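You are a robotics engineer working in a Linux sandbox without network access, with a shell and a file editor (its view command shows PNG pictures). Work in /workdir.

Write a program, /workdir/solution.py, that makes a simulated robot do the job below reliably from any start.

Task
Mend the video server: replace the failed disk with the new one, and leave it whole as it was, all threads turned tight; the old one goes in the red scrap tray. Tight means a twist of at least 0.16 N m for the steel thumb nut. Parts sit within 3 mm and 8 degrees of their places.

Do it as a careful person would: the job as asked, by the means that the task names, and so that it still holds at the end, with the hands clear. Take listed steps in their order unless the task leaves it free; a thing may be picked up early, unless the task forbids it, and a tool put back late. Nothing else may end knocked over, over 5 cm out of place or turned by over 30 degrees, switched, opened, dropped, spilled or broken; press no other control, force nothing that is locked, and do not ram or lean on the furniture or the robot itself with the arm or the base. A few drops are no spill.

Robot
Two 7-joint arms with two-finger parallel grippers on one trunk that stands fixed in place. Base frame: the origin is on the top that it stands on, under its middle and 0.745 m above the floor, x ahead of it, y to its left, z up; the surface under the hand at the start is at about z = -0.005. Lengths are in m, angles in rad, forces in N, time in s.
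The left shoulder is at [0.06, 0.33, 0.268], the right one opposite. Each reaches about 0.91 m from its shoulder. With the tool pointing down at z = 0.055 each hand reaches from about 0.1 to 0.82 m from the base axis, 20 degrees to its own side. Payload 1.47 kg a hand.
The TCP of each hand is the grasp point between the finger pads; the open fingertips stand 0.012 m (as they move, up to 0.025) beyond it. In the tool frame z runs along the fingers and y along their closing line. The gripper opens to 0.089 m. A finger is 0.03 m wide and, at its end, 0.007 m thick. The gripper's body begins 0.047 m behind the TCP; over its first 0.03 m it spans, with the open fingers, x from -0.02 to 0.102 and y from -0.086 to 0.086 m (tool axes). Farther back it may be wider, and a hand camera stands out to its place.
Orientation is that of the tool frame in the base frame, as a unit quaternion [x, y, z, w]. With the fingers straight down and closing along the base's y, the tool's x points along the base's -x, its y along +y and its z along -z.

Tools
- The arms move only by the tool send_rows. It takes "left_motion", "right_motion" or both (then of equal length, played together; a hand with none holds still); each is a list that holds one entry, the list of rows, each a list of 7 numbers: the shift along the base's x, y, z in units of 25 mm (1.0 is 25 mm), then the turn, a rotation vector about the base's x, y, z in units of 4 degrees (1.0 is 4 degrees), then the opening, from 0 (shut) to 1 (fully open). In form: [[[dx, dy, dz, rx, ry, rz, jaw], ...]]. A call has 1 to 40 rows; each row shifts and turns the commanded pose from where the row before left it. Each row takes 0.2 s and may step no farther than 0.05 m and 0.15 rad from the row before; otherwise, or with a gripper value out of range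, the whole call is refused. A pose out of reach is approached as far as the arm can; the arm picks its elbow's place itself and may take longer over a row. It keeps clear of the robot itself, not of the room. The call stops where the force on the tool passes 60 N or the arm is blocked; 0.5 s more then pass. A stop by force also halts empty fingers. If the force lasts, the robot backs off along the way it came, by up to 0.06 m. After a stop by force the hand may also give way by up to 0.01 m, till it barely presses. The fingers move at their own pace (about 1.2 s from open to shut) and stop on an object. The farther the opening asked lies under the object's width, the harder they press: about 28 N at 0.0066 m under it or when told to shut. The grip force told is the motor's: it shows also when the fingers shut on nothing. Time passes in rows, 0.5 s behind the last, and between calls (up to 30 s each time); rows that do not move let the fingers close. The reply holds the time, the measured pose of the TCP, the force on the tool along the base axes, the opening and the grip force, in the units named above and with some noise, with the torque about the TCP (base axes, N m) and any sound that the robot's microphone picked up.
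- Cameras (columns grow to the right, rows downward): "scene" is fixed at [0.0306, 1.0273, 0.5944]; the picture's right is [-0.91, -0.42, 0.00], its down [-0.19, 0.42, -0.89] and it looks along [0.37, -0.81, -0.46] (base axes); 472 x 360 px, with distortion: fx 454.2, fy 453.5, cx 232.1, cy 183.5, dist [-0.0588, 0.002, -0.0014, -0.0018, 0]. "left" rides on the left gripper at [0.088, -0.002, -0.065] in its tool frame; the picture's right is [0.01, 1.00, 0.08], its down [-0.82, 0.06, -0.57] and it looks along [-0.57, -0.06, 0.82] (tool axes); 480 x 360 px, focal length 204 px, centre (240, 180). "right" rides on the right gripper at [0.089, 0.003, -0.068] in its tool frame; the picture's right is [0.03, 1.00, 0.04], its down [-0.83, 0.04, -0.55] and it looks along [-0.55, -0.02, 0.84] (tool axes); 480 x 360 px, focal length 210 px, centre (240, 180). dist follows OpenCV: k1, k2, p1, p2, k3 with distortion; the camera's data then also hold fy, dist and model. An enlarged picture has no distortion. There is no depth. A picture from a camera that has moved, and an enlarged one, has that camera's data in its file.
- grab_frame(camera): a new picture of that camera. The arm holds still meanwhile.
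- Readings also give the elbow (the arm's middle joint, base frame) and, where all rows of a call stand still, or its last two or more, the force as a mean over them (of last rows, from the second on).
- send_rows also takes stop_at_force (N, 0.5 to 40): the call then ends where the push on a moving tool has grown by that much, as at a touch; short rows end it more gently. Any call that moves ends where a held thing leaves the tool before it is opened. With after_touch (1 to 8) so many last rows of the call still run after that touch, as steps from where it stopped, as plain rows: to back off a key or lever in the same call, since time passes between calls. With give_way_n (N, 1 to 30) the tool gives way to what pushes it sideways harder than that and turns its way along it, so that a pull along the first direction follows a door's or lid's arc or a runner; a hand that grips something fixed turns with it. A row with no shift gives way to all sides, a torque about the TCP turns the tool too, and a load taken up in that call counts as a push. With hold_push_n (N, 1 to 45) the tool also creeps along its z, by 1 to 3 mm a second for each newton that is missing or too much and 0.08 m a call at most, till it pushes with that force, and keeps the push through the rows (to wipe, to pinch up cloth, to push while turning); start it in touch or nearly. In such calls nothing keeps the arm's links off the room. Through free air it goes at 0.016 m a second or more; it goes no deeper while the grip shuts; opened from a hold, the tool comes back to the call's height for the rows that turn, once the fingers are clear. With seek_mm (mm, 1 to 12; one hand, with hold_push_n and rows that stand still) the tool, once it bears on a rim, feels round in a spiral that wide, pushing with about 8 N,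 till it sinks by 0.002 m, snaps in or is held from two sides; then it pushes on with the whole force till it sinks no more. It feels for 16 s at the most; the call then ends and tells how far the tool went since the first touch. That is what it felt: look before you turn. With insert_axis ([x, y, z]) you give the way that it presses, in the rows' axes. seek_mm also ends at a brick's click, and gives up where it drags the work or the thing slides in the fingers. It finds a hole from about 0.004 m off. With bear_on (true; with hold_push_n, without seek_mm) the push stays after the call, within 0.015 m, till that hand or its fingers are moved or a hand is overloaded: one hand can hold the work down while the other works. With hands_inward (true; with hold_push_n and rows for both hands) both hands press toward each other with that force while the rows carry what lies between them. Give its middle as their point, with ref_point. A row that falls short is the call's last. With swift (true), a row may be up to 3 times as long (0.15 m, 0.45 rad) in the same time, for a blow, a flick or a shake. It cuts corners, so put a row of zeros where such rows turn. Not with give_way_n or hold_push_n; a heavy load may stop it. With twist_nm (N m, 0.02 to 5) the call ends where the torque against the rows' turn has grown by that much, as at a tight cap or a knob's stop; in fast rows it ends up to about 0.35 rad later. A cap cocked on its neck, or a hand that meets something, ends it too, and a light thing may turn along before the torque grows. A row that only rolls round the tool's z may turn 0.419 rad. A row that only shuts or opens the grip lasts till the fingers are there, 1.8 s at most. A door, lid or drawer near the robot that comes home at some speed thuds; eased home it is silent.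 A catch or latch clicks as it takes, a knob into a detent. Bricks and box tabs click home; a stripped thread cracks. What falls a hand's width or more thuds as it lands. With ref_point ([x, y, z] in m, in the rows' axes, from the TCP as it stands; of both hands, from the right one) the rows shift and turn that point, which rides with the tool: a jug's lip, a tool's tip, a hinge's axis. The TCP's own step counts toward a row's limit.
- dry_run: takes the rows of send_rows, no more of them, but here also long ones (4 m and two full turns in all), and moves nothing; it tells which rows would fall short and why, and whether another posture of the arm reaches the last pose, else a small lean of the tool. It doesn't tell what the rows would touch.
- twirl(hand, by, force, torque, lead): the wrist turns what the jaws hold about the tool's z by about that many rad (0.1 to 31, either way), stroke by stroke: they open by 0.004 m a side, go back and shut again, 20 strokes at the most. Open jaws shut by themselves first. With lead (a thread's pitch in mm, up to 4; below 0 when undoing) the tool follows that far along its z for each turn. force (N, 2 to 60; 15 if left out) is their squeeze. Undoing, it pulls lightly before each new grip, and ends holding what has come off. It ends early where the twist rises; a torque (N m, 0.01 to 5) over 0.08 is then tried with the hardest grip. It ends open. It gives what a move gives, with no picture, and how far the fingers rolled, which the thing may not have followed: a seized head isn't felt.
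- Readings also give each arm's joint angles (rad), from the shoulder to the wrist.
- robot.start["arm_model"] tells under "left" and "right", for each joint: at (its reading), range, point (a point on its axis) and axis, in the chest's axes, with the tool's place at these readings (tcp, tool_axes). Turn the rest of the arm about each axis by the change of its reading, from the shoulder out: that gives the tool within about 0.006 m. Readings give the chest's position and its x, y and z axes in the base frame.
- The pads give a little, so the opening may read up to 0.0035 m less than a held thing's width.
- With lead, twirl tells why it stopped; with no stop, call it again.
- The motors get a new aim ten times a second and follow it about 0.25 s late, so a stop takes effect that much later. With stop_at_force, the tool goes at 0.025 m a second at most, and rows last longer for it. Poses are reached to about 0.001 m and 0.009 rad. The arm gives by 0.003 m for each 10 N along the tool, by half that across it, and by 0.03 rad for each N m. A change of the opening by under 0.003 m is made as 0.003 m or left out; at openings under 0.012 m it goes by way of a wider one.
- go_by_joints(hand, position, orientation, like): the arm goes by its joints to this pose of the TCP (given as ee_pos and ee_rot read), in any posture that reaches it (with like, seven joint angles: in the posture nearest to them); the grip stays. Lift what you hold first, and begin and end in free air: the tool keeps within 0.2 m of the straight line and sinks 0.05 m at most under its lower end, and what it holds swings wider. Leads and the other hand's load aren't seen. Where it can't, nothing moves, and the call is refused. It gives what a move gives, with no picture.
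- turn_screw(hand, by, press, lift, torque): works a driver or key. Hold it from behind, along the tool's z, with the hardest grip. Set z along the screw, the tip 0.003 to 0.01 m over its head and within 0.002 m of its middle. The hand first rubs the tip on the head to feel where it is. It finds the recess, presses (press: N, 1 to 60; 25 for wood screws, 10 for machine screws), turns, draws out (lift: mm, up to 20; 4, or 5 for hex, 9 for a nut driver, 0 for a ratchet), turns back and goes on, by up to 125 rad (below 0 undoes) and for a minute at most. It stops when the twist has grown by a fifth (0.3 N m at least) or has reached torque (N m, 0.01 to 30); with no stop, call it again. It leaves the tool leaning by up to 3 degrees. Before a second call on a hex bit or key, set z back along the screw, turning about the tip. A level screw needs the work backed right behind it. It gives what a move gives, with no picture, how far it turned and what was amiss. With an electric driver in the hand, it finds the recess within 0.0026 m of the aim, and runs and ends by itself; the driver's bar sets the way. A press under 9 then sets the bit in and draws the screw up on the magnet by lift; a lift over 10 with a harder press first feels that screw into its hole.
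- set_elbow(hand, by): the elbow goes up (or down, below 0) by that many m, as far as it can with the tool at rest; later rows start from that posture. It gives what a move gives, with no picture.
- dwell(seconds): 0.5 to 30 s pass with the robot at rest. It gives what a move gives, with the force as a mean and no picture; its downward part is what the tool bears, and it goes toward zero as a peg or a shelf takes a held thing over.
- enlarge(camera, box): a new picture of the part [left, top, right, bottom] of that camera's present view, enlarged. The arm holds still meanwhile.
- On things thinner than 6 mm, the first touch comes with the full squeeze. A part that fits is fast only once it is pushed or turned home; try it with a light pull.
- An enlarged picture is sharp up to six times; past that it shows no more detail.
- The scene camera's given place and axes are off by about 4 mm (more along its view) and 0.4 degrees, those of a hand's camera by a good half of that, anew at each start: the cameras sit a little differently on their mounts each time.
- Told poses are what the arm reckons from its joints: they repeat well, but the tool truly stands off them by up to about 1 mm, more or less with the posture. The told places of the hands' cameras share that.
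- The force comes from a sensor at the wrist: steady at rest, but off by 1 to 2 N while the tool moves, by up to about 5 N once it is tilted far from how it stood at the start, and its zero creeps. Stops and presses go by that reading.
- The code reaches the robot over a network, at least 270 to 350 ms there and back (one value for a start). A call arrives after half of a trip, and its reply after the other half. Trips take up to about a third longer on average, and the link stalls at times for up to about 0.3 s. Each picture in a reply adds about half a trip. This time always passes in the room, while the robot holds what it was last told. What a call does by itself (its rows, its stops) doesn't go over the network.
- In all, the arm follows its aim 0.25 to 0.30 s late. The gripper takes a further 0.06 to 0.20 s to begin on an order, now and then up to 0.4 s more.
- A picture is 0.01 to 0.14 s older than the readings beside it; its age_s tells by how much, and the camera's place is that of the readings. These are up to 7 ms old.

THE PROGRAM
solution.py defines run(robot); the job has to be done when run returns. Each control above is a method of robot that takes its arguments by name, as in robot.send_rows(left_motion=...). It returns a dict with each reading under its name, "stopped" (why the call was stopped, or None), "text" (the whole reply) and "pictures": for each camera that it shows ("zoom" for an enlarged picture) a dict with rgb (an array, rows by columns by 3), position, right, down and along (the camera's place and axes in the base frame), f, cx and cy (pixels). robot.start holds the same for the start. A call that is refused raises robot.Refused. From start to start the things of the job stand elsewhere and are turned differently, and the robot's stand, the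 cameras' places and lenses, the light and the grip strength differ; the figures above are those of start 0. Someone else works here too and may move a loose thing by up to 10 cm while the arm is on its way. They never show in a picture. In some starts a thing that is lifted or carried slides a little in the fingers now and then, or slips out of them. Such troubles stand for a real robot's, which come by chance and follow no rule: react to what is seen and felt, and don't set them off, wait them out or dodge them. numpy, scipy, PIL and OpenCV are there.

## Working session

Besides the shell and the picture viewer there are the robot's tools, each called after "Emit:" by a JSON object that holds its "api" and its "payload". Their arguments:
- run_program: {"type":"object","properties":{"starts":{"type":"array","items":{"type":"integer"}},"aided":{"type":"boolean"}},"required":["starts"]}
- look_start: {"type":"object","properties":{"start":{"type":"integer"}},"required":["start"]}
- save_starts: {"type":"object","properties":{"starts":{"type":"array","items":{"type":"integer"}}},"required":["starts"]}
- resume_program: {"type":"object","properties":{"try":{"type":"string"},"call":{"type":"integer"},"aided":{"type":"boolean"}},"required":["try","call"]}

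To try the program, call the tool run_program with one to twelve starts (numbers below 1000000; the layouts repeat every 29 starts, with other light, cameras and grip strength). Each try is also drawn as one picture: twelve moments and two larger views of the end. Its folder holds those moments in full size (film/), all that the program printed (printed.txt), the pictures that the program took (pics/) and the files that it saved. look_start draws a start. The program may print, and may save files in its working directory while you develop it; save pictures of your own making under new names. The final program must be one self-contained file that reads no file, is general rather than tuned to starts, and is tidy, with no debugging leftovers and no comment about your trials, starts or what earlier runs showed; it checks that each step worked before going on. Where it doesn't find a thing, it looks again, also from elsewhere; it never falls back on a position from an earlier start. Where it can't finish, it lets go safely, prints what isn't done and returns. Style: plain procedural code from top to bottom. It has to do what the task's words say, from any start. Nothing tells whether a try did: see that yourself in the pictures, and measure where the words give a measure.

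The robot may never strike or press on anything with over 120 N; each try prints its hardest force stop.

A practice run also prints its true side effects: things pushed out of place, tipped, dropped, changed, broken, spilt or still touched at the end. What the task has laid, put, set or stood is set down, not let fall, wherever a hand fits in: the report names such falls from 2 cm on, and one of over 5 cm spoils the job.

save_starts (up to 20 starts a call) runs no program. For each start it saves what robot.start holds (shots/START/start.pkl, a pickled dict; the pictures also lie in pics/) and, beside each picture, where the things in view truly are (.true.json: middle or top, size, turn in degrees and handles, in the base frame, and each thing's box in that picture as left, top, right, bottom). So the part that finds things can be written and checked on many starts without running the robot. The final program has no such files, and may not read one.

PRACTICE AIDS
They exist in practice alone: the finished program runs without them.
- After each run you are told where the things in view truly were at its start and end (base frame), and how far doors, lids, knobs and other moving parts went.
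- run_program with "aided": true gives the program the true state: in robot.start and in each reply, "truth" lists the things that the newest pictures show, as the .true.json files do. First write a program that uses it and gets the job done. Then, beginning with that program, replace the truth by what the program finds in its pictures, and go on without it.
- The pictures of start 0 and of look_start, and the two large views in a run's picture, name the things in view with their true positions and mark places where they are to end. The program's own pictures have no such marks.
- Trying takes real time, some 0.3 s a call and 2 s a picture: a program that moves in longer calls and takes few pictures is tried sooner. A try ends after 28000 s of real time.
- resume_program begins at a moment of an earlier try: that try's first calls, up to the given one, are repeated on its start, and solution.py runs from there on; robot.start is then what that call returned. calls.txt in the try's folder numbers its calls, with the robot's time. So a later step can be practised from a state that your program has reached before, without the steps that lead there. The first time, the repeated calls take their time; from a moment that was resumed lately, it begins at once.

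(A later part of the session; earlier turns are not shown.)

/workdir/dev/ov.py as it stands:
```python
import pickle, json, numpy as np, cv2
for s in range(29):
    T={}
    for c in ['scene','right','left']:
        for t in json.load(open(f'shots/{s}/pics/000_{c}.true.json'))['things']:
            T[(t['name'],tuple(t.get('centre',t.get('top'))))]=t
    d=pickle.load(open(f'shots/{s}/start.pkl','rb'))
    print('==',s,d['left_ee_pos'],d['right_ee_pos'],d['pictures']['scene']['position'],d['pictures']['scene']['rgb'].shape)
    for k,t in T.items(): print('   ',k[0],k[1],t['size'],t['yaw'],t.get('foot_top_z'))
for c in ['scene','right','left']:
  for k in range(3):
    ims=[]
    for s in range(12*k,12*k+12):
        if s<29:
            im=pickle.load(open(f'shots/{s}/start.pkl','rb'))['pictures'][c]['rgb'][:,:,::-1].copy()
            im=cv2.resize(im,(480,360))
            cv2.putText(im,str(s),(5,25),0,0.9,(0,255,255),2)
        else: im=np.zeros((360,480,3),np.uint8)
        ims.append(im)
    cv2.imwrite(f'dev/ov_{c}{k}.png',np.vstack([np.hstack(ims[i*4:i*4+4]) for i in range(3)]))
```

```bash
cd /workdir && sed -i "s/t\['size'\],t\['yaw'\]/t.get('size'),t.get('yaw')/" dev/ov.py && python3 dev/ov.py | grep -v "steel thumb\|server lid" | cut -c1-140 | tail -n +25
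```

```text
    green kitting board (0.522, 0.056, 0.737) [0.84, 0.33, 0.019] -87.0 [0.727, 0.746]
    grey kitting board (0.337, 0.047, 0.022) [0.84, 0.33, 0.05] -87.0 [-0.003, 0.047]
    battery strap (0.5, -0.236, 0.749) [0.144, 0.02, 0.008] -87.0 [0.745, 0.753]
== 4 [0.377, 0.2683, 0.4052] [0.3279, -0.3305, 0.4048] [-0.1956 -0.5603  0.7579] (360, 472, 3)
    new disk (0.348, -0.03, 0.093) [0.026, 0.104, 0.169] 94.0 [0.008, 0.177]
    red scrap tray (0.364, -0.17, 0.012) [0.149, 0.211] 97.0 None
    video server (0.346, 0.146, 0.108) [0.212, 0.135, 0.199] -78.0 [0.008, 0.207]
    grey kitting board (0.336, 0.159, 0.023) [0.84, 0.33, 0.05] -86.0 [-0.002, 0.048]
    red scrap tray (0.364, -0.17, 0.025) [0.16, 0.221, 0.034] 97.0 [0.008, 0.042]
    teal t-shirt (0.56, -0.432, 0.043) None None None
    server leaflet (0.604, 0.478, 0.131) [0.42, 0.193, 0.265] -84.0 [-0.002, 0.264]
== 5 [0.3405, 0.1935, 0.3906] [0.3793, -0.0968, 0.3818] [-0.0534  1.2142  1.0088] (360, 472, 3)
    new disk (0.388, -0.044, 0.085) [0.026, 0.104, 0.169] 94.0 [0.0, 0.169]
    red scrap tray (0.398, -0.162, 0.004) [0.138, 0.213] 91.0 None
    video server (0.39, 0.124, 0.1) [0.212, 0.135, 0.199] -94.0 [0.0, 0.199]
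    red scrap tray (0.398, -0.162, 0.017) [0.148, 0.223, 0.034] 91.0 [0.0, 0.034]
    grey kitting board (0.375, 0.146, 0.015) [0.84, 0.33, 0.05] -86.0 [-0.01, 0.04]
    green kitting board (0.56, 0.158, 0.73) [0.84, 0.33, 0.019] -86.0 [0.72, 0.739]
== 6 [0.2931, 0.1301, 0.4531] [0.2894, -0.1369, 0.4503] [0.0215 0.9912 0.5456] (360, 472, 3)
    new disk (0.347, -0.102, 0.09) [0.026, 0.104, 0.169] 87.0 [0.005, 0.174]
    red scrap tray (0.346, -0.246, 0.009) [0.14, 0.227] 92.0 None
    video server (0.361, 0.06, 0.105) [0.212, 0.135, 0.199] -96.0 [0.005, 0.204]
== 7 [0.383, 0.0811, 0.342] [0.314, -0.234, 0.3712] [0.0152 0.1636 1.1993] (360, 472, 3)
    new disk (0.314, -0.192, 0.088) [0.026, 0.104, 0.169] 87.0 [0.004, 0.173]
    red scrap tray (0.312, -0.345, 0.008) [0.14, 0.197] 89.0 None
    video server (0.327, -0.014, 0.103) [0.212, 0.135, 0.199] -97.0 [0.004, 0.203]
    grey kitting board (0.324, -0.002, 0.019) [0.84, 0.33, 0.05] -93.0 [-0.006, 0.044]
    red scrap tray (0.312, -0.345, 0.021) [0.15, 0.206, 0.036] 89.0 [0.004, 0.039]
    green kitting board (0.509, -0.013, 0.733) [0.84, 0.33, 0.019] -93.0 [0.724, 0.743]
    terminal block (0.421, 0.193, 0.746) [0.016, 0.015, 0.023] -93.0 [0.735, 0.758]
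    steel power box (0.509, -0.013, 0.771) [0.32, 0.2, 0.075] -93.0 [0.734, 0.809]
    terminal block (0.423, 0.23, 0.746) [0.016, 0.015, 0.023] -93.0 [0.735, 0.758]
    server leaflet (0.632, 0.333, 0.126) [0.42, 0.193, 0.265] -96.0 [-0.006, 0.259]
    terminal block (0.425, 0.267, 0.746) [0.016, 0.015, 0.023] -93.0 [0.735, 0.758]
== 8 [0.3479, 0.1798, 0.3719] [0.3749, -0.1149, 0.373] [0.2594 0.9875 0.7325] (360, 472, 3)
    new disk (0.368, -0.081, 0.094) [0.026, 0.104, 0.169] 85.0 [0.009, 0.178]
    red scrap tray (0.369, -0.209, 0.013) [0.151, 0.225] 86.0 None
    video server (0.385, 0.125, 0.109) [0.212, 0.135, 0.199] -96.0 [0.009, 0.208]
    red scrap tray (0.369, -0.209, 0.026) [0.162, 0.236, 0.035] 86.0 [0.009, 0.044]
    grey kitting board (0.383, 0.108, 0.024) [0.84, 0.33, 0.05] -95.0 [-0.001, 0.049]
== 9 [0.2914, 0.1337, 0.4251] [0.3716, -0.1236, 0.3685] [0.0714 0.9756 0.585 ] (360, 472, 3)
    new disk (0.366, -0.109, 0.088) [0.026, 0.104, 0.169] 96.0 [0.003, 0.172]
    red scrap tray (0.394, -0.229, 0.007) [0.148, 0.22] 102.0 None
    video server (0.355, 0.08, 0.103) [0.212, 0.135, 0.199] -79.0 [0.003, 0.202]
    red scrap tray (0.394, -0.229, 0.021) [0.158, 0.231, 0.035] 102.0 [0.003, 0.038]
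    grey kitting board (0.345, 0.08, 0.018) [0.84, 0.33, 0.05] -84.0 [-0.007, 0.043]
== 10 [0.2831, 0.1507, 0.4209] [0.367, -0.1351, 0.3989] [-0.2049  0.1451  1.4792] (360, 472, 3)
    new disk (0.373, -0.067, 0.086) [0.026, 0.104, 0.169] 93.0 [0.001, 0.17]
    red scrap tray (0.382, -0.212, 0.005) [0.135, 0.217] 93.0 None
    brass thumb nut (0.454, -0.157, 0.739) [0.024, 0.024, 0.016] -87.0 [0.731, 0.747]
    video server (0.366, 0.12, 0.101) [0.212, 0.135, 0.199] -82.0 [0.001, 0.2]
    relay (0.45, -0.087, 0.745) [0.026, 0.026, 0.028] -87.0 [0.731, 0.759]
    red scrap tray (0.382, -0.212, 0.018) [0.145, 0.228, 0.034] 93.0 [0.001, 0.035]
    terminal block (0.435, 0.327, 0.744) [0.016, 0.015, 0.023] -87.0 [0.732, 0.755]
    steel power box (0.546, 0.134, 0.769) [0.32, 0.2, 0.075] -87.0 [0.731, 0.806]
    green kitting board (0.546, 0.134, 0.731) [0.84, 0.33, 0.019] -87.0 [0.721, 0.74]
    terminal block (0.432, 0.364, 0.744) [0.016, 0.015, 0.023] -87.0 [0.732, 0.755]
    grey kitting board (0.362, 0.123, 0.016) [0.84, 0.33, 0.05] -87.0 [-0.009, 0.041]
    terminal block (0.43, 0.401, 0.744) [0.016, 0.015, 0.023] -87.0 [0.732, 0.755]
== 11 [0.3398, 0.1944, 0.4414] [0.3166, -0.0506, 0.456] [-0.0087  0.9283  0.7377] (360, 472, 3)
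    new disk (0.379, -0.069, 0.086) [0.026, 0.104, 0.169] 87.0 [0.001, 0.17]
    red scrap tray (0.384, -0.203, 0.005) [0.134, 0.212] 85.0 None
    video server (0.4, 0.125, 0.101) [0.212, 0.135, 0.199] -102.0 [0.001, 0.2]
== 12 [0.3385, 0.1969, 0.3916] [0.3792, -0.0972, 0.4213] [0.076  1.1261 0.4582] (360, 472, 3)
    new disk (0.355, -0.06, 0.093) [0.026, 0.104, 0.169] 91.0 [0.009, 0.178]
    red scrap tray (0.364, -0.194, 0.013) [0.139, 0.227] 82.0 None
    video server (0.335, 0.141, 0.108) [0.212, 0.135, 0.199] -80.0 [0.009, 0.208]
    grey kitting board (0.352, 0.13, 0.024) [0.84, 0.33, 0.05] -89.0 [-0.001, 0.049]
    red scrap tray (0.364, -0.194, 0.027) [0.149, 0.237, 0.036] 82.0 [0.009, 0.045]
== 13 [0.2978, 0.1192, 0.4523] [0.3048, -0.0987, 0.4573] [-0.1855  0.825   0.7131] (360, 472, 3)
    new disk (0.356, -0.096, 0.092) [0.026, 0.104, 0.169] 95.0 [0.008, 0.177]
    red scrap tray (0.386, -0.221, 0.012) [0.136, 0.2] 91.0 None
    video server (0.34, 0.094, 0.107) [0.212, 0.135, 0.199] -85.0 [0.008, 0.207]
== 14 [0.3497, 0.1756, 0.3692] [0.3771, -0.1055, 0.4182] [-0.1755  0.0448  1.5105] (360, 472, 3)
    new disk (0.363, -0.098, 0.087) [0.026, 0.104, 0.169] 95.0 [0.003, 0.172]
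    red scrap tray (0.376, -0.232, 0.007) [0.15, 0.205] 92.0 None
    video server (0.33, 0.089, 0.102) [0.212, 0.135, 0.199] -99.0 [0.003, 0.202]
    relay (0.44, -0.116, 0.747) [0.026, 0.026, 0.028] -85.0 [0.733, 0.761]
    brass thumb nut (0.446, -0.186, 0.741) [0.024, 0.024, 0.016] -85.0 [0.733, 0.749]
    grey kitting board (0.347, 0.091, 0.018) [0.84, 0.33, 0.05] -85.0 [-0.007, 0.043]
    terminal block (0.415, 0.298, 0.745) [0.016, 0.015, 0.023] -85.0 [0.734, 0.757]
    green kitting board (0.531, 0.107, 0.732) [0.84, 0.33, 0.019] -85.0 [0.723, 0.742]
    steel power box (0.531, 0.107, 0.77) [0.32, 0.2, 0.075] -85.0 [0.733, 0.808]
    terminal block (0.412, 0.335, 0.745) [0.016, 0.015, 0.023] -85.0 [0.734, 0.757]
    red scrap tray (0.376, -0.232, 0.022) [0.161, 0.215, 0.038] 92.0 [0.003, 0.04]
    terminal block (0.409, 0.372, 0.745) [0.016, 0.015, 0.023] -85.0 [0.734, 0.757]
    terminal block (0.406, 0.409, 0.745) [0.016, 0.015, 0.023] -85.0 [0.734, 0.757]
== 15 [0.3482, 0.1796, 0.4237] [0.373, -0.1208, 0.3996] [0.0625 0.8812 0.7298] (360, 472, 3)
    new disk (0.329, -0.109, 0.091) [0.026, 0.104, 0.169] 85.0 [0.007, 0.176]
    red scrap tray (0.315, -0.253, 0.011) [0.132, 0.215] 85.0 None
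    video server (0.354, 0.074, 0.106) [0.212, 0.135, 0.199] -89.0 [0.007, 0.206]
    red scrap tray (0.315, -0.253, 0.025) [0.141, 0.226, 0.036] 85.0 [0.007, 0.043]
    grey kitting board (0.347, 0.08, 0.022) [0.84, 0.33, 0.05] -95.0 [-0.003, 0.047]
== 16 [0.3312, 0.2096, 0.3861] [0.3151, -0.0581, 0.429] [-0.0047  0.3363  1.1501] (360, 472, 3)
    new disk (0.395, -0.068, 0.091) [0.026, 0.104, 0.169] 96.0 [0.007, 0.176]
    red scrap tray (0.423, -0.19, 0.011) [0.145, 0.222] 86.0 None
    video server (0.372, 0.143, 0.106) [0.212, 0.135, 0.199] -81.0 [0.007, 0.206]
    grey kitting board (0.374, 0.121, 0.022) [0.84, 0.33, 0.05] -84.0 [-0.003, 0.047]
    terminal block (0.436, 0.329, 0.749) [0.016, 0.015, 0.023] -84.0 [0.738, 0.761]
    terminal block (0.432, 0.366, 0.749) [0.016, 0.015, 0.023] -84.0 [0.738, 0.761]
    green kitting board (0.558, 0.141, 0.736) [0.84, 0.33, 0.019] -84.0 [0.727, 0.746]
    steel power box (0.558, 0.141, 0.774) [0.32, 0.2, 0.075] -84.0 [0.737, 0.812]
    terminal block (0.428, 0.403, 0.749) [0.016, 0.015, 0.023] -84.0 [0.738, 0.761]
    terminal block (0.424, 0.439, 0.749) [0.016, 0.015, 0.023] -84.0 [0.738, 0.761]
    red scrap tray (0.423, -0.19, 0.026) [0.156, 0.232, 0.037] 86.0 [0.007, 0.044]
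== 17 [0.3483, 0.1789, 0.373] [0.3673, -0.1359, 0.3407] [-0.0802 -0.0736  1.1451] (360, 472, 3)
    new disk (0.299, -0.124, 0.087) [0.026, 0.104, 0.169] 91.0 [0.002, 0.171]
    red scrap tray (0.302, -0.269, 0.006) [0.142, 0.201] 91.0 None
    video server (0.295, 0.066, 0.102) [0.212, 0.135, 0.199] -89.0 [0.002, 0.201]
    red scrap tray (0.302, -0.269, 0.021) [0.152, 0.21, 0.037] 91.0 [0.002, 0.039]
    green kitting board (0.48, 0.07, 0.732) [0.84, 0.33, 0.019] -89.0 [0.722, 0.741]
    grey kitting board (0.295, 0.066, 0.017) [0.84, 0.33, 0.05] -89.0 [-0.008, 0.042]
    brass thumb nut (0.376, -0.218, 0.74) [0.024, 0.024, 0.016] -89.0 [0.732, 0.748]
    server leaflet (0.578, 0.383, 0.125) [0.42, 0.193, 0.265] -91.0 [-0.008, 0.258]
== 18 [0.3269, 0.3273, 0.4163] [0.5495, -0.3307, 0.3566] [-0.0283  0.2202  1.2312] (360, 472, 3)
    new disk (0.314, -0.009, 0.086) [0.026, 0.104, 0.169] 94.0 [0.001, 0.17]
    red scrap tray (0.323, -0.154, 0.005) [0.143, 0.21] 94.0 None
    teal t-shirt (0.525, -0.411, 0.036) None None None
    terminal block (0.37, 0.386, 0.744) [0.016, 0.015, 0.023] -86.0 [0.732, 0.755]
    terminal block (0.368, 0.423, 0.744) [0.016, 0.015, 0.023] -86.0 [0.732, 0.755]
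    grey tote (0.546, -0.409, 0.034) [0.401, 0.3, 0.084] 4.0 [-0.009, 0.076]
    terminal block (0.365, 0.46, 0.744) [0.016, 0.015, 0.023] -86.0 [0.732, 0.755]
    green kitting board (0.484, 0.193, 0.731) [0.84, 0.33, 0.019] -86.0 [0.721, 0.74]
    terminal block (0.363, 0.497, 0.744) [0.016, 0.015, 0.023] -86.0 [0.732, 0.755]
    steel power box (0.484, 0.193, 0.769) [0.32, 0.2, 0.075] -86.0 [0.731, 0.806]
    video server (0.297, 0.167, 0.101) [0.212, 0.135, 0.199] -85.0 [0.001, 0.2]
    terminal block (0.36, 0.534, 0.744) [0.016, 0.015, 0.023] -86.0 [0.732, 0.755]
    grey kitting board (0.3, 0.18, 0.016) [0.84, 0.33, 0.05] -86.0 [-0.009, 0.041]
== 19 [0.3096, 0.2409, 0.4022] [0.3778, -0.1015, 0.367] [0.0442 1.0143 0.5968] (360, 472, 3)
    new disk (0.338, -0.064, 0.087) [0.026, 0.104, 0.169] 91.0 [0.003, 0.172]
    red scrap tray (0.338, -0.217, 0.007) [0.136, 0.223] 90.0 None
    video server (0.342, 0.134, 0.102) [0.212, 0.135, 0.199] -83.0 [0.003, 0.202]
    red scrap tray (0.338, -0.217, 0.02) [0.146, 0.233, 0.034] 90.0 [0.003, 0.037]
    grey kitting board (0.336, 0.126, 0.018) [0.84, 0.33, 0.05] -89.0 [-0.007, 0.043]
== 20 [0.3697, 0.2784, 0.3744] [0.3855, -0.0674, 0.348] [-0.3767  1.0526  1.0422] (360, 472, 3)
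    new disk (0.316, -0.055, 0.093) [0.026, 0.104, 0.169] 92.0 [0.009, 0.178]
    red scrap tray (0.327, -0.212, 0.013) [0.134, 0.2] 95.0 None
    video server (0.325, 0.134, 0.108) [0.212, 0.135, 0.199] -88.0 [0.009, 0.208]
    red scrap tray (0.327, -0.212, 0.027) [0.144, 0.21, 0.037] 95.0 [0.009, 0.046]
    terminal block (0.384, 0.375, 0.751) [0.016, 0.015, 0.023] -88.0 [0.74, 0.763]
    grey kitting board (0.308, 0.135, 0.024) [0.84, 0.33, 0.05] -88.0 [-0.001, 0.049]
    terminal block (0.382, 0.412, 0.751) [0.016, 0.015, 0.023] -88.0 [0.74, 0.763]
    green kitting board (0.493, 0.142, 0.738) [0.84, 0.33, 0.019] -88.0 [0.729, 0.748]
    terminal block (0.381, 0.449, 0.751) [0.016, 0.015, 0.023] -88.0 [0.74, 0.763]
    orange fuse (0.461, 0.452, 0.75) [0.005, 0.019, 0.019] -88.0 [0.74, 0.759]
    server leaflet (0.58, 0.515, 0.131) [0.42, 0.193, 0.265] -85.0 [-0.001, 0.264]
    terminal block (0.379, 0.486, 0.751) [0.016, 0.015, 0.023] -88.0 [0.74, 0.763]
    purple fuse (0.459, 0.489, 0.75) [0.005, 0.019, 0.019] -88.0 [0.74, 0.759]
== 21 [0.3534, 0.1684, 0.3464] [0.3668, -0.1366, 0.3964] [-0.2496  0.1848  1.4967] (360, 472, 3)
    new disk (0.297, -0.092, 0.092) [0.026, 0.104, 0.169] 91.0 [0.008, 0.177]
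    red scrap tray (0.306, -0.229, 0.012) [0.15, 0.205] -96.0 None
    video server (0.295, 0.098, 0.107) [0.212, 0.135, 0.199] -89.0 [0.008, 0.207]
    brass thumb nut (0.373, -0.187, 0.746) [0.024, 0.024, 0.016] -89.0 [0.738, 0.754]
    relay (0.372, -0.117, 0.752) [0.026, 0.026, 0.028] -89.0 [0.738, 0.766]
    grey kitting board (0.295, 0.098, 0.023) [0.84, 0.33, 0.05] -89.0 [-0.002, 0.048]
    red scrap tray (0.306, -0.229, 0.026) [0.161, 0.214, 0.036] -96.0 [0.008, 0.044]
    green kitting board (0.48, 0.099, 0.737) [0.84, 0.33, 0.019] -89.0 [0.728, 0.747]
    steel power box (0.48, 0.099, 0.775) [0.32, 0.2, 0.075] -89.0 [0.738, 0.813]
    terminal block (0.378, 0.298, 0.75) [0.016, 0.015, 0.023] -89.0 [0.739, 0.762]
    terminal block (0.378, 0.335, 0.75) [0.016, 0.015, 0.023] -89.0 [0.739, 0.762]
== 22 [0.3383, 0.1974, 0.3866] [0.2972, -0.1198, 0.4366] [-0.0683  0.9174  0.7343] (360, 472, 3)
    new disk (0.375, -0.087, 0.089) [0.026, 0.104, 0.169] 93.0 [0.005, 0.174]
    red scrap tray (0.4, -0.223, 0.009) [0.139, 0.222] 99.0 None
    video server (0.366, 0.103, 0.104) [0.212, 0.135, 0.199] -87.0 [0.005, 0.204]
    grey kitting board (0.366, 0.103, 0.02) [0.84, 0.33, 0.05] -87.0 [-0.005, 0.045]
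    red scrap tray (0.4, -0.223, 0.023) [0.149, 0.233, 0.036] 99.0 [0.005, 0.041]
== 23 [0.3096, 0.0832, 0.4197] [0.2931, -0.1285, 0.4564] [0.0035 0.3031 1.1513] (360, 472, 3)
    new disk (0.333, -0.138, 0.087) [0.026, 0.104, 0.169] 86.0 [0.003, 0.172]
    red scrap tray (0.337, -0.286, 0.007) [0.134, 0.197] 76.0 None
    video server (0.345, 0.051, 0.102) [0.212, 0.135, 0.199] -94.0 [0.003, 0.202]
    green kitting board (0.53, 0.039, 0.732) [0.84, 0.33, 0.019] -94.0 [0.723, 0.742]
    steel power box (0.53, 0.039, 0.77) [0.32, 0.2, 0.075] -94.0 [0.733, 0.808]
    terminal block (0.443, 0.245, 0.745) [0.016, 0.015, 0.023] -94.0 [0.734, 0.757]
    terminal block (0.446, 0.282, 0.745) [0.016, 0.015, 0.023] -94.0 [0.734, 0.757]
    grey kitting board (0.345, 0.051, 0.018) [0.84, 0.33, 0.05] -94.0 [-0.007, 0.043]
    terminal block (0.448, 0.319, 0.745) [0.016, 0.015, 0.023] -94.0 [0.734, 0.757]
    terminal block (0.451, 0.356, 0.745) [0.016, 0.015, 0.023] -94.0 [0.734, 0.757]
== 24 [0.3745, 0.2719, 0.3834] [0.3153, -0.0566, 0.4205] [-0.3281 -0.4472  1.2427] (360, 472, 3)
    new disk (0.327, -0.071, 0.091) [0.026, 0.104, 0.169] 89.0 [0.006, 0.175]
    red scrap tray (0.323, -0.206, 0.01) [0.134, 0.197] 93.0 None
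    video server (0.34, 0.123, 0.106) [0.212, 0.135, 0.199] -87.0 [0.006, 0.205]
    relay (0.402, -0.098, 0.75) [0.026, 0.026, 0.028] -91.0 [0.736, 0.764]
    brass thumb nut (0.4, -0.168, 0.744) [0.024, 0.024, 0.016] -91.0 [0.736, 0.752]
    battery strap (0.475, -0.174, 0.748) [0.144, 0.02, 0.008] -91.0 [0.744, 0.752]
    green kitting board (0.517, 0.115, 0.736) [0.84, 0.33, 0.019] -91.0 [0.726, 0.745]
    steel power box (0.517, 0.115, 0.774) [0.32, 0.2, 0.075] -91.0 [0.736, 0.811]
    server leaflet (0.621, 0.416, 0.129) [0.42, 0.193, 0.265] -90.0 [-0.004, 0.261]
    grey kitting board (0.332, 0.119, 0.021) [0.84, 0.33, 0.05] -91.0 [-0.004, 0.046]
    red scrap tray (0.323, -0.206, 0.022) [0.143, 0.206, 0.032] 93.0 [0.006, 0.038]
    stand-by battery (0.57, -0.157, 0.762) [0.097, 0.043, 0.052] -91.0 [0.736, 0.788]
== 25 [0.2968, 0.1207, 0.4383] [0.2861, -0.1444, 0.4366] [-0.0753  0.2542  1.4898] (360, 472, 3)
    new disk (0.349, -0.097, 0.094) [0.026, 0.104, 0.169] 85.0 [0.01, 0.179]
    red scrap tray (0.337, -0.242, 0.014) [0.143, 0.223] 85.0 None
    video server (0.367, 0.072, 0.109) [0.212, 0.135, 0.199] -94.0 [0.01, 0.209]
    green kitting board (0.549, 0.077, 0.739) [0.84, 0.33, 0.019] -95.0 [0.73, 0.749]
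    red scrap tray (0.337, -0.242, 0.026) [0.153, 0.234, 0.033] 85.0 [0.01, 0.042]
    grey kitting board (0.364, 0.092, 0.025) [0.84, 0.33, 0.05] -95.0 [0.0, 0.05]
== 26 [0.3648, 0.1422, 0.3718] [0.3711, -0.1271, 0.3762] [-0.0574  0.2923  1.5143] (360, 472, 3)
    new disk (0.342, -0.087, 0.092) [0.026, 0.104, 0.169] 85.0 [0.008, 0.177]
    red scrap tray (0.341, -0.23, 0.012) [0.151, 0.207] 87.0 None
    video server (0.376, 0.094, 0.107) [0.212, 0.135, 0.199] -94.0 [0.008, 0.207]
    grey kitting board (0.36, 0.102, 0.023) [0.84, 0.33, 0.05] -95.0 [-0.002, 0.048]
    red scrap tray (0.341, -0.23, 0.025) [0.162, 0.217, 0.036] 87.0 [0.008, 0.043]
== 27 [0.3588, 0.1568, 0.4141] [0.3602, -0.1535, 0.3815] [-0.1183 -0.4304  0.9625] (360, 472, 3)
    new disk (0.329, -0.126, 0.089) [0.026, 0.104, 0.169] 86.0 [0.005, 0.174]
    red scrap tray (0.311, -0.282, 0.009) [0.13, 0.215] -91.0 None
    video server (0.354, 0.067, 0.104) [0.212, 0.135, 0.199] -102.0 [0.005, 0.204]
    red scrap tray (0.311, -0.282, 0.022) [0.139, 0.225, 0.035] -91.0 [0.005, 0.04]
    grey kitting board (0.344, 0.064, 0.02) [0.84, 0.33, 0.05] -94.0 [-0.005, 0.045]
== 28 [0.2829, 0.1503, 0.4382] [0.2975, -0.1201, 0.4554] [0.1167 0.9072 0.8748] (360, 472, 3)
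    new disk (0.351, -0.078, 0.087) [0.026, 0.104, 0.169] 94.0 [0.002, 0.171]
    red scrap tray (0.368, -0.234, 0.006) [0.137, 0.204] 93.0 None
    video server (0.325, 0.097, 0.102) [0.212, 0.135, 0.199] -82.0 [0.002, 0.201]
    grey kitting board (0.339, 0.112, 0.017) [0.84, 0.33, 0.05] -86.0 [-0.008, 0.042]
```

View /workdir/dev/ov_scene0.png

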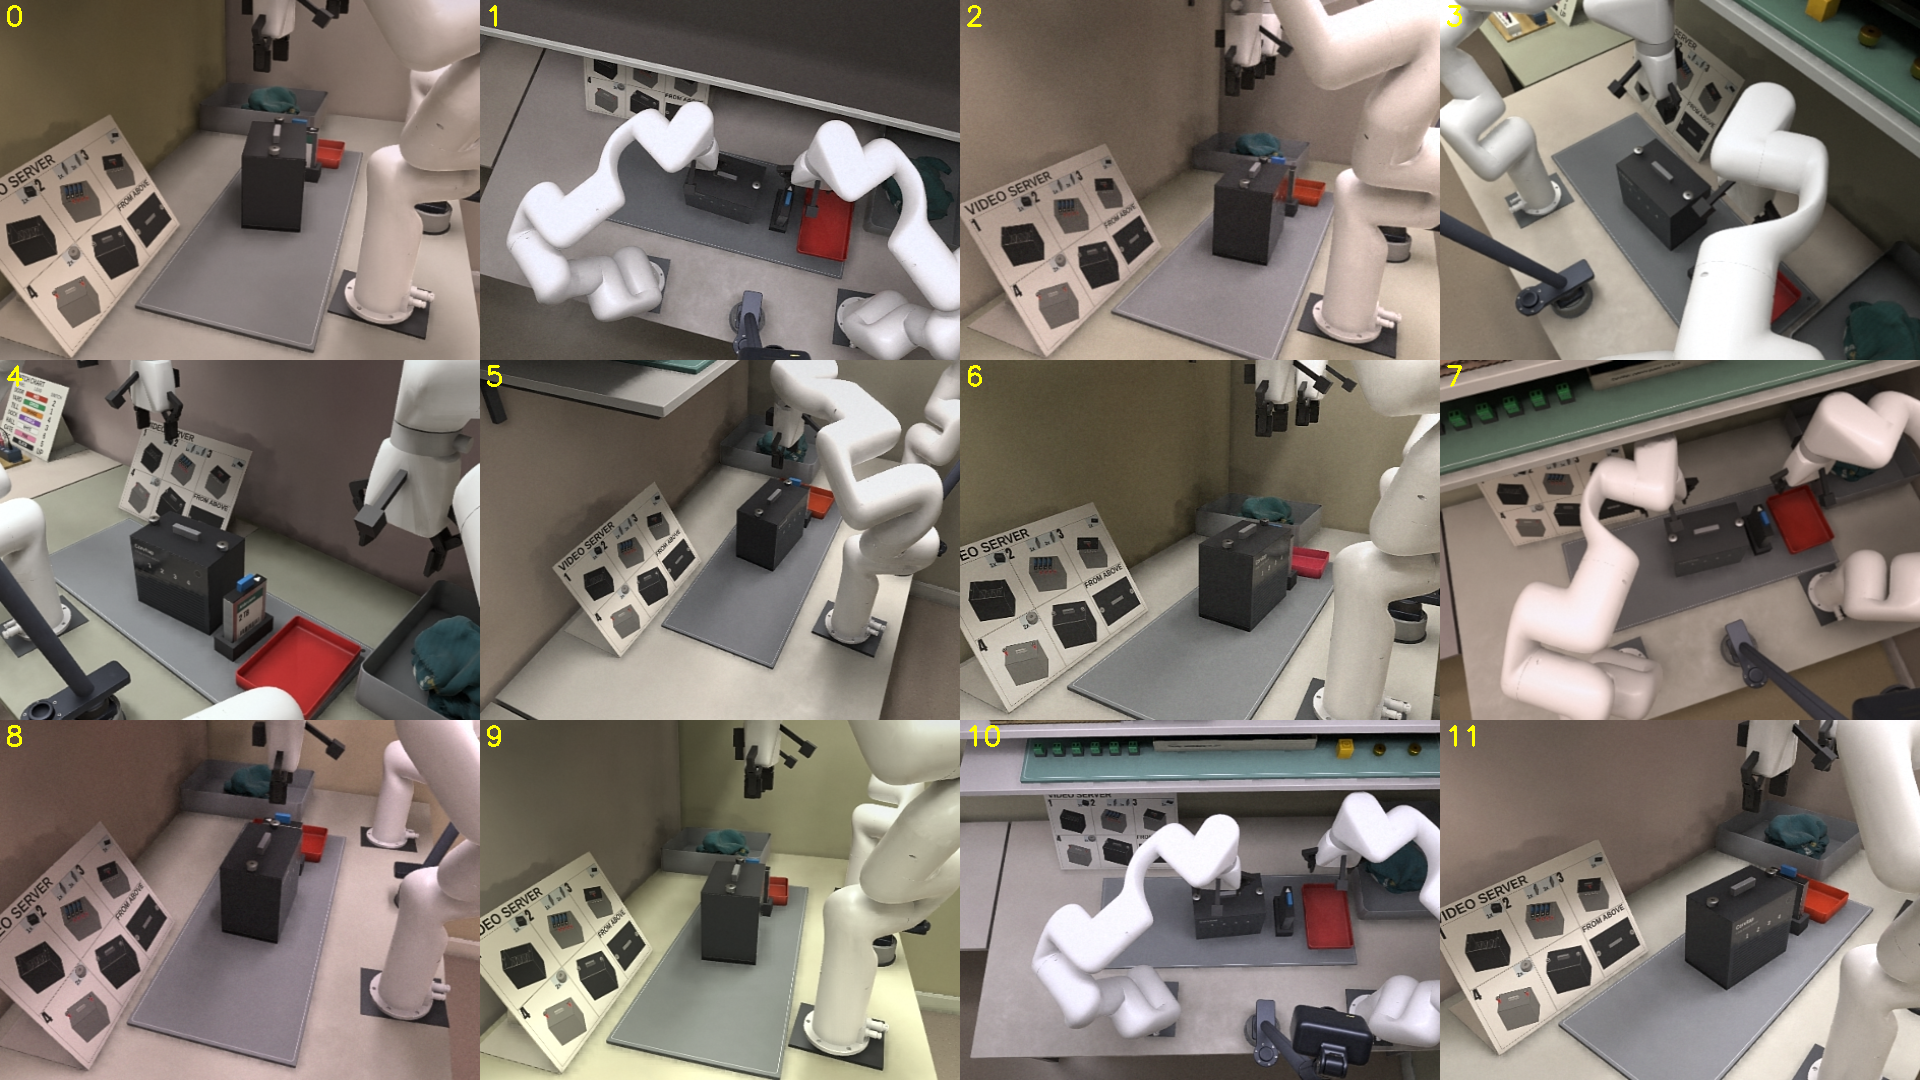

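View /workdir/dev/ov_right0.png

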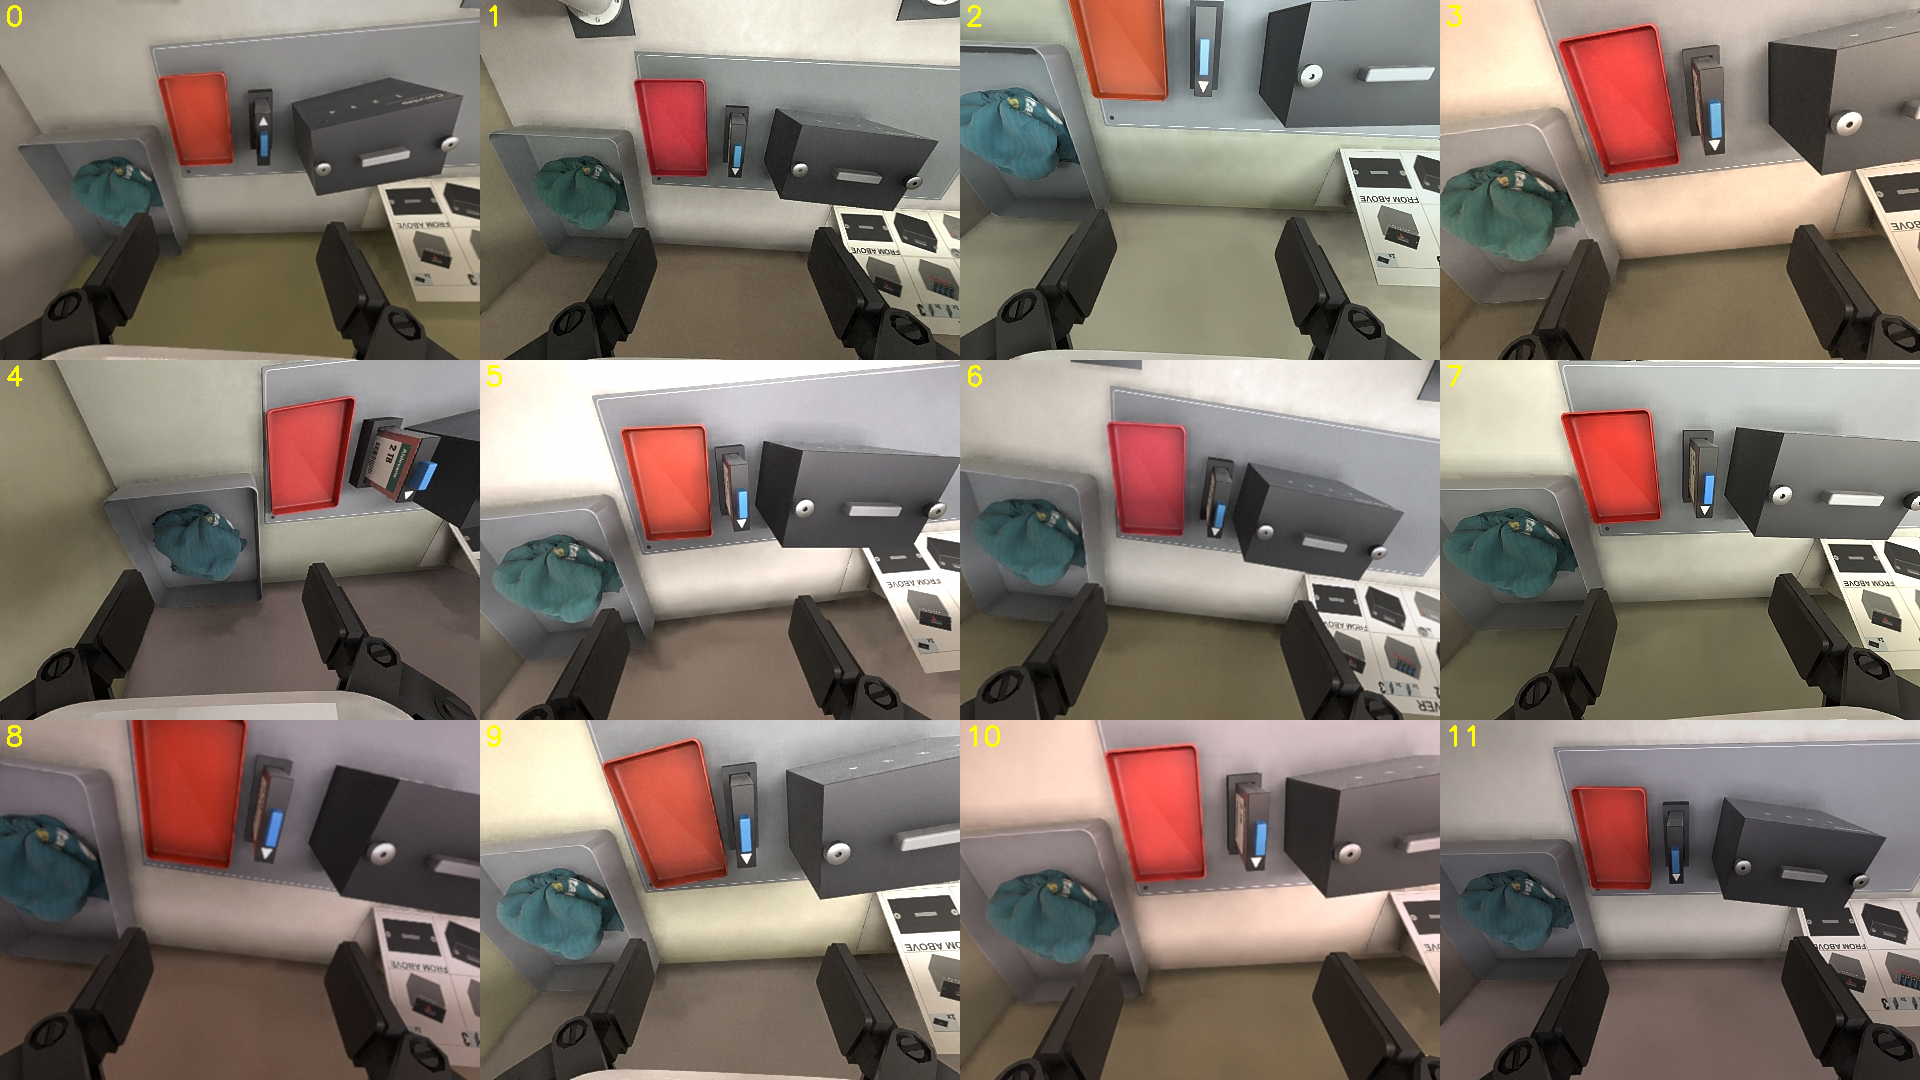

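```bash
cd /workdir && cat > dev/base.py <<'E'
import numpy as np, cv2, pickle
from scipy.spatial.transform import Rotation as Rot
DOWN=Rot.from_quat([0,1,0,0])
def ori(yaw=0,pitch=0):
    return Rot.from_euler('z',yaw,degrees=True)*Rot.from_euler('y',pitch,degrees=True)*DOWN
S={}
def init(robot):
    S['r']=robot; S['last']=robot.start
    for h in('left','right'):
        S[h]=dict(p=np.array(robot.start[h+'_ee_pos']),R=Rot.from_quat(robot.start[h+'_ee_rot']),j=min(1,robot.start[h+'_grip_width']/0.089))
def go(h,p=None,R=None,j=None,step=0.04,astep=0.12,hold=0,**kw):
    s=S[h]
    p=s['p'] if p is None else np.array(p,float); R=s['R'] if R is None else R; j=s['j'] if j is None else j
    d=p-s['p']; rv=(R*s['R'].inv()).as_rotvec()
    n=int(max(1,np.ceil(np.linalg.norm(d)/step),np.ceil(np.linalg.norm(rv)/astep)))
    rows=[list(d/n/0.025)+list(np.degrees(rv)/n/4)+[j]]*n+[[0]*6+[j]]*hold
    rows=[[float(x) for x in r] for r in rows]
    while rows:
        r=S['r'].send_rows(**{h+'_motion':[rows[:40]]},**kw); rows=rows[40:]
        if r['stopped']: break
    s.update(p=p,R=R,j=j)
    if r['stopped'] or 'hold_push_n' in kw or 'give_way_n' in kw: sync(h,r)
    S['last']=r
    print(h,'go',np.round(p,4),'->',r[h+'_ee_pos'],'F',r[h+'_wrist_force'],'T',r[h+'_ft_torque'],'w',r[h+'_grip_width'],r[h+'_grip_force'],'t',r['time_s'],r['stopped'],[ (k,v) for k,v in r.items() if 'sound' in k])
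    return r
def sync(h,r):
    S[h].update(p=np.array(r[h+'_ee_pos']),R=Rot.from_quat(r[h+'_ee_rot']))
def proj(c,P):
    d=np.array(P)-c['position']; z=d@c['along']
    return np.array([c['cx']+c['f']*(d@c['right'])/z,c['cy']+c['f']*(d@c['down'])/z])
def zoom(h,c,P,w):
    u,v=proj(c,P)
    u=np.clip(u,w/2,480-w/2); v=np.clip(v,w*3/8,360-w*3/8)
    return S['r'].enlarge(camera=h,box=[int(u-w/2),int(v-w*3/8),int(u+w/2),int(v+w*3/8)])
def truth(r,name):
    return [t for t in r['truth'] if t['name']==name]
E
cat dev/base.py > solution.py; cat >> solution.py <<'E'
def run(robot):
    init(robot)
    print(robot.start['truth'])
    r=go('left',[0.42,0.42,0.33],ori(0,-25))
    print(r['text']); print(r.keys(), r['pictures'].keys())
    r=robot.grab_frame(camera='left'); print(r['text']); print(r['truth'])
    for b in ([80,40,400,280],[100,60,260,180],[220,60,380,180],[100,150,260,270],[220,150,380,270]):
        z=robot.enlarge(camera='left',box=b); print({k:v for k,v in z['pictures']['zoom'].items() if k!='rgb'},z['pictures']['zoom']['rgb'].shape,z['time_s'])
    r=go('left',[0.3,0.3,0.33],ori(0,0))
    r=go('left',[0.25,0.09,0.26],ori(0,0))
    r=robot.grab_frame(camera='left')
    robot.enlarge(camera='left',box=[60,60,420,330])
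    r=go('left',[0.36,0.1,0.29],ori(17,0))
    r=robot.grab_frame(camera='left'); c=r['pictures']['left']
    zoom('left',c,[0.328,0.187,0.201],80)
    zoom('left',c,[0.382,0.007,0.201],80)
    zoom('left',c,[0.355,0.097,0.21],160)
    r=go('left',[0.3,0.3,0.33],ori(0,0))
    r=go('right',[0.36,-0.14,0.25],ori(0,0))
    r=robot.grab_frame(camera='right'); c=r['pictures']['right']
    zoom('right',c,[0.359,-0.093,0.13],200)
E
```

```text
(no output)
```

Emit:
{"api": "run_program", "payload": {"starts": [0], "aided": true}}

```text
start 0: the program crashed; ended at 3 s after 3 calls; force stops 0; side effects: none; picture: runs/004_start0/film.png
truly, at the start (base frame, m): server lid middle [0.355, 0.097, 0.202], turned -73.0 degrees; new disk middle [0.359, -0.093, 0.089], turned -85.0 degrees; steel thumb nut middle [0.328, 0.187, 0.201], turned -73.0 degrees; steel thumb nut middle [0.382, 0.007, 0.201], turned -73.0 degrees; red scrap tray top [0.373, -0.237, 0.009], turned 96.0 degrees; video server middle [0.355, 0.097, 0.104], turned -73.0 degrees; grey kitting board middle [0.34, 0.096, 0.02], turned -84.0 degrees
truly, at the end (base frame, m): server lid middle [0.355, 0.097, 0.202], turned -73.0 degrees; new disk middle [0.359, -0.093, 0.089], turned -85.0 degrees; steel thumb nut middle [0.328, 0.187, 0.201], turned -73.0 degrees; steel thumb nut middle [0.382, 0.007, 0.201], turned -73.0 degrees; red scrap tray top [0.373, -0.237, 0.009], turned 96.0 degrees; server leaflet middle [0.603, 0.474, 0.127], turned -84.0 degrees; video server middle [0.355, 0.097, 0.104], turned -73.0 degrees
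ht_ee_pos: [0.2932, -0.1284, 0.4526]
right_ee_rot: [0.0, 1.0, 0.0, 0.0]
right_wrist_force: [0.0, 0.0, 0.0]
right_ft_torque: [0.0, 0.0, 0.0]
right_grip_width: 0.0889
right_grip_force: 0.1
right_joint angles: [0.862, -0.476, -0.096, 1.836, -0.045, 1.78, -2.375]
right_elbow: [0.0072, -0.4, 0.552]
left joints allow a turn about the tool's z of: [0.524, -6.283]
chest position: [0.0, 0.0001, 0.268]
chest axes: [[1.0, 0.0, 0.0], [0.0, 1.0, 0.0], [0.0, 0.0, 1.0]]
dict_keys(['stopped', 'text', 'time_s', 'left_ee_pos', 'left_ee_rot', 'left_wrist_force', 'left_ft_torque', 'left_grip_width', 'left_grip_force', 'left_joint angles', 'left_elbow', 'right_ee_pos', 'right_ee_rot', 'right_wrist_force', 'right_ft_torque', 'right_grip_width', 'right_grip_force', 'right_joint angles', 'right_elbow', "left joints allow a turn about the tool's z of", 'chest position', 'chest axes', 'truth', 'pictures']) dict_keys([])
taken
[{'name': 'server lid', 'centre': [0.355, 0.097, 0.202], 'size': [0.212, 0.135, 0.024], 'yaw': -73.0, 'tilt': 0, 'foot_top_z': [0.19, 0.214]}, {'name': 'new disk', 'centre': [0.359, -0.093, 0.089], 'size': [0.026, 0.104, 0.169], 'yaw': -85.0, 'tilt': 0, 'foot_top_z': [0.005, 0.174]}, {'name': 'steel thumb nut', 'centre': [0.328, 0.187, 0.201], 'size': [0.024, 0.024, 0.016], 'yaw': -73.0, 'tilt': 0, 'foot_top_z': [0.193, 0.209]}, {'name': 'steel thumb nut', 'centre': [0.382, 0.007, 0.201], 'size': [0.024, 0.024, 0.016], 'yaw': -73.0, 'tilt': 0, 'foot_top_z': [0.193, 0.209]}, {'name': 'red scrap tray', 'top': [0.373, -0.237, 0.009], 'size': [0.136, 0.206], 'yaw': 96.0}, {'name': 'server leaflet', 'centre': [0.603, 0.474, 0.127], 'size': [0.42, 0.193, 0.265], 'yaw': -84.0, 'tilt': 0, 'foot_top_z': [-0.005, 0.26]}, {'name': 'video server', 'centre': [0.355, 0.097, 0.104], 'size':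 [0.212, 0.135, 0.199], 'yaw': -73.0, 'tilt': 0, 'foot_top_z': [0.005, 0.204]}]
Traceback (most recent call last):
  File "solution.py", line 44, in run
    z=robot.enlarge(camera='left',box=b); print({k:v for k,v in z['pictures']['zoom'].items() if k!='rgb'},z['pictures']['zoom']['rgb'].shape,z['time_s'])
                                                                                                                                              ~^^^^^^^^^^
KeyError: 'time_s'
```

```bash
cd /workdir && sed -i "s/,z\['time_s'\])/)/" solution.py; sed -i "s/print(robot.start\['truth'\])/pass/; s/; print(r\['truth'\])//" solution.py
```

```text
(no output)
```

Emit:
{"api": "run_program", "payload": {"starts": [0], "aided": true}}

```text
start 0: the program ran to its end; ended at 18 s after 20 calls; force stops 0; side effects: none; picture: runs/005_start0/film.png
truly, at the start (base frame, m): server lid middle [0.355, 0.097, 0.202], turned -73.0 degrees; new disk middle [0.359, -0.093, 0.089], turned -85.0 degrees; steel thumb nut middle [0.328, 0.187, 0.201], turned -73.0 degrees; steel thumb nut middle [0.382, 0.007, 0.201], turned -73.0 degrees; red scrap tray top [0.373, -0.237, 0.009], turned 96.0 degrees; video server middle [0.355, 0.097, 0.104], turned -73.0 degrees; grey kitting board middle [0.34, 0.096, 0.02], turned -84.0 degrees
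truly, at the end (base frame, m): server lid middle [0.355, 0.097, 0.202], turned -73.0 degrees; new disk middle [0.359, -0.093, 0.089], turned -85.0 degrees; steel thumb nut middle [0.328, 0.187, 0.201], turned -73.0 degrees; steel thumb nut middle [0.382, 0.007, 0.201], turned -73.0 degrees; red scrap tray top [0.373, -0.237, 0.009], turned 96.0 degrees; red scrap tray middle [0.373, -0.237, 0.021], turned 96.0 degrees; video server middle [0.355, 0.097, 0.104], turned -73.0 degrees; grey kitting board middle [0.34, 0.096, 0.02], turned -84.0 degrees; server leaflet middle [0.603, 0.474, 0.127], turned -84.0 degrees
 -0.045, 1.78, -2.375]
right_elbow: [0.0072, -0.4, 0.552]
left joints allow a turn about the tool's z of: [0.524, -6.283]
chest position: [0.0, 0.0001, 0.268]
chest axes: [[1.0, 0.0, 0.0], [0.0, 1.0, 0.0], [0.0, 0.0, 1.0]]
dict_keys(['stopped', 'text', 'time_s', 'left_ee_pos', 'left_ee_rot', 'left_wrist_force', 'left_ft_torque', 'left_grip_width', 'left_grip_force', 'left_joint angles', 'left_elbow', 'right_ee_pos', 'right_ee_rot', 'right_wrist_force', 'right_ft_torque', 'right_grip_width', 'right_grip_force', 'right_joint angles', 'right_elbow', "left joints allow a turn about the tool's z of", 'chest position', 'chest axes', 'truth', 'pictures']) dict_keys([])
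taken
{'position': array([0.312 , 0.4193, 0.3505]), 'right': array([ 0.0188,  0.9967, -0.0797]), 'down': array([0.5057, 0.0593, 0.8607]), 'along': array([ 0.8624, -0.0564, -0.503 ]), 'f': 305.3, 'cx': 240.0, 'cy': 210.0, 'age_s': 0.087} (360, 480, 3)
{'position': array([0.312 , 0.4193, 0.3505]), 'right': array([ 0.0187,  0.9967, -0.0798]), 'down': array([0.5058, 0.0594, 0.8606]), 'along': array([ 0.8624, -0.0564, -0.5031]), 'f': 610.7, 'cx': 420.0, 'cy': 360.0, 'age_s': 0.067} (360, 480, 3)
{'position': array([0.312 , 0.4193, 0.3505]), 'right': array([ 0.0187,  0.9967, -0.0799]), 'down': array([0.5058, 0.0595, 0.8607]), 'along': array([ 0.8624, -0.0564, -0.503 ]), 'f': 610.7, 'cx': 60.0, 'cy': 360.0, 'age_s': 0.07} (360, 480, 3)
{'position': array([0.312 , 0.4193, 0.3506]), 'right': array([ 0.0187,  0.9967, -0.0799]), 'down': array([0.5057, 0.0595, 0.8607]), 'along': array([ 0.8625, -0.0564, -0.503 ]), 'f': 610.7, 'cx': 420.0, 'cy': 90.0, 'age_s': 0.082} (360, 480, 3)
{'position': array([0.312 , 0.4193, 0.3505]), 'right': array([ 0.0187,  0.9967, -0.0799]), 'down': array([0.5058, 0.0595, 0.8607]), 'along': array([ 0.8624, -0.0564, -0.503 ]), 'f': 610.7, 'cx': 60.0, 'cy': 90.0, 'age_s': 0.075} (360, 480, 3)
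left go [0.3  0.3  0.33] -> [0.2996, 0.3, 0.3301] F [0.1, 0.2, -0.1] T [-0.03, 0.02, 0.0] w 0.0889 0.2 t 6.8 None []
left go [0.25 0.09 0.26] -> [0.2496, 0.0896, 0.2594] F [0.3, 0.1, 0.3] T [-0.03, 0.07, 0.0] w 0.0889 0.2 t 8.8 None []
left go [0.36 0.1  0.29] -> [0.3607, 0.0999, 0.2895] F [0.0, 0.2, 0.1] T [-0.03, 0.01, 0.01] w 0.0889 0.0 t 11.3 None []
left go [0.3  0.3  0.33] -> [0.3001, 0.3003, 0.3298] F [0.6, 0.5, 0.2] T [-0.07, 0.08, 0.01] w 0.0889 0.0 t 15.3 None []
right go [ 0.36 -0.14  0.25] -> [0.3594, -0.1401, 0.2492] F [-0.1, 0.1, 0.4] T [0.0, -0.01, 0.0] w 0.0889 0.1 t 17.3 None []
```

```bash
cd /workdir && ls runs/005_start0 runs/005_start0/pics; cat runs/005_start0/calls.txt | cut -c1-200; cat > dev/sheet.py <<'E'
import sys,glob,cv2,numpy as np,os
# sheet.py out cols rot files...
out,cols,rot=sys.argv[1],int(sys.argv[2]),int(sys.argv[3]); fs=sys.argv[4:]
ims=[]
for f in fs:
    im=cv2.imread(f)
    if im.shape[:2]!=(360,480): im=cv2.resize(im,(480,360),interpolation=cv2.INTER_AREA)
    if rot: im=im[::-1,::-1].copy()
    cv2.putText(im,'/'.join(f.split('/')[1:]).replace('pics/','')[:-4],(5,18),0,0.55,(0,255,255),1); ims.append(im)
while len(ims)%cols: ims.append(np.zeros((360,480,3),np.uint8))
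cv2.imwrite(out,np.vstack([np.hstack(ims[i:i+cols]) for i in range(0,len(ims),cols)]))
E
python3 dev/sheet.py dev/s.png 4 1 runs/005_start0/pics/*.png
```

```text
runs/005_start0:
calls.txt
film
film.png
pics
printed.txt
solution.py

runs/005_start0/pics:
000_left.json
000_left.png
000_right.json
000_right.png
000_scene.json
000_scene.png
002_left.json
002_left.png
003_zoom.json
003_zoom.png
004_zoom.json
004_zoom.png
005_zoom.json
005_zoom.png
006_zoom.json
006_zoom.png
007_zoom.json
007_zoom.png
011_left.json
011_left.png
012_zoom.json
012_zoom.png
014_left.json
014_left.png
015_zoom.json
015_zoom.png
017_zoom.json
017_zoom.png
018_zoom.json
018_zoom.png
022_right.json
022_right.png
023_zoom.json
023_zoom.png
1 2.1 s send_rows
2 2.4 s grab_frame
3 2.9 s enlarge
4 3.4 s enlarge
5 3.9 s enlarge
6 4.3 s enlarge
7 4.8 s enlarge
8 6.8 s send_rows
9 8.8 s send_rows
10 9.1 s grab_frame
11 9.6 s enlarge
12 11.3 s send_rows
13 11.7 s grab_frame
14 12.1 s enlarge
15 12.6 s enlarge
16 13.1 s enlarge
17 15.3 s send_rows
18 17.3 s send_rows
19 17.6 s grab_frame
20 18.1 s enlarge
```

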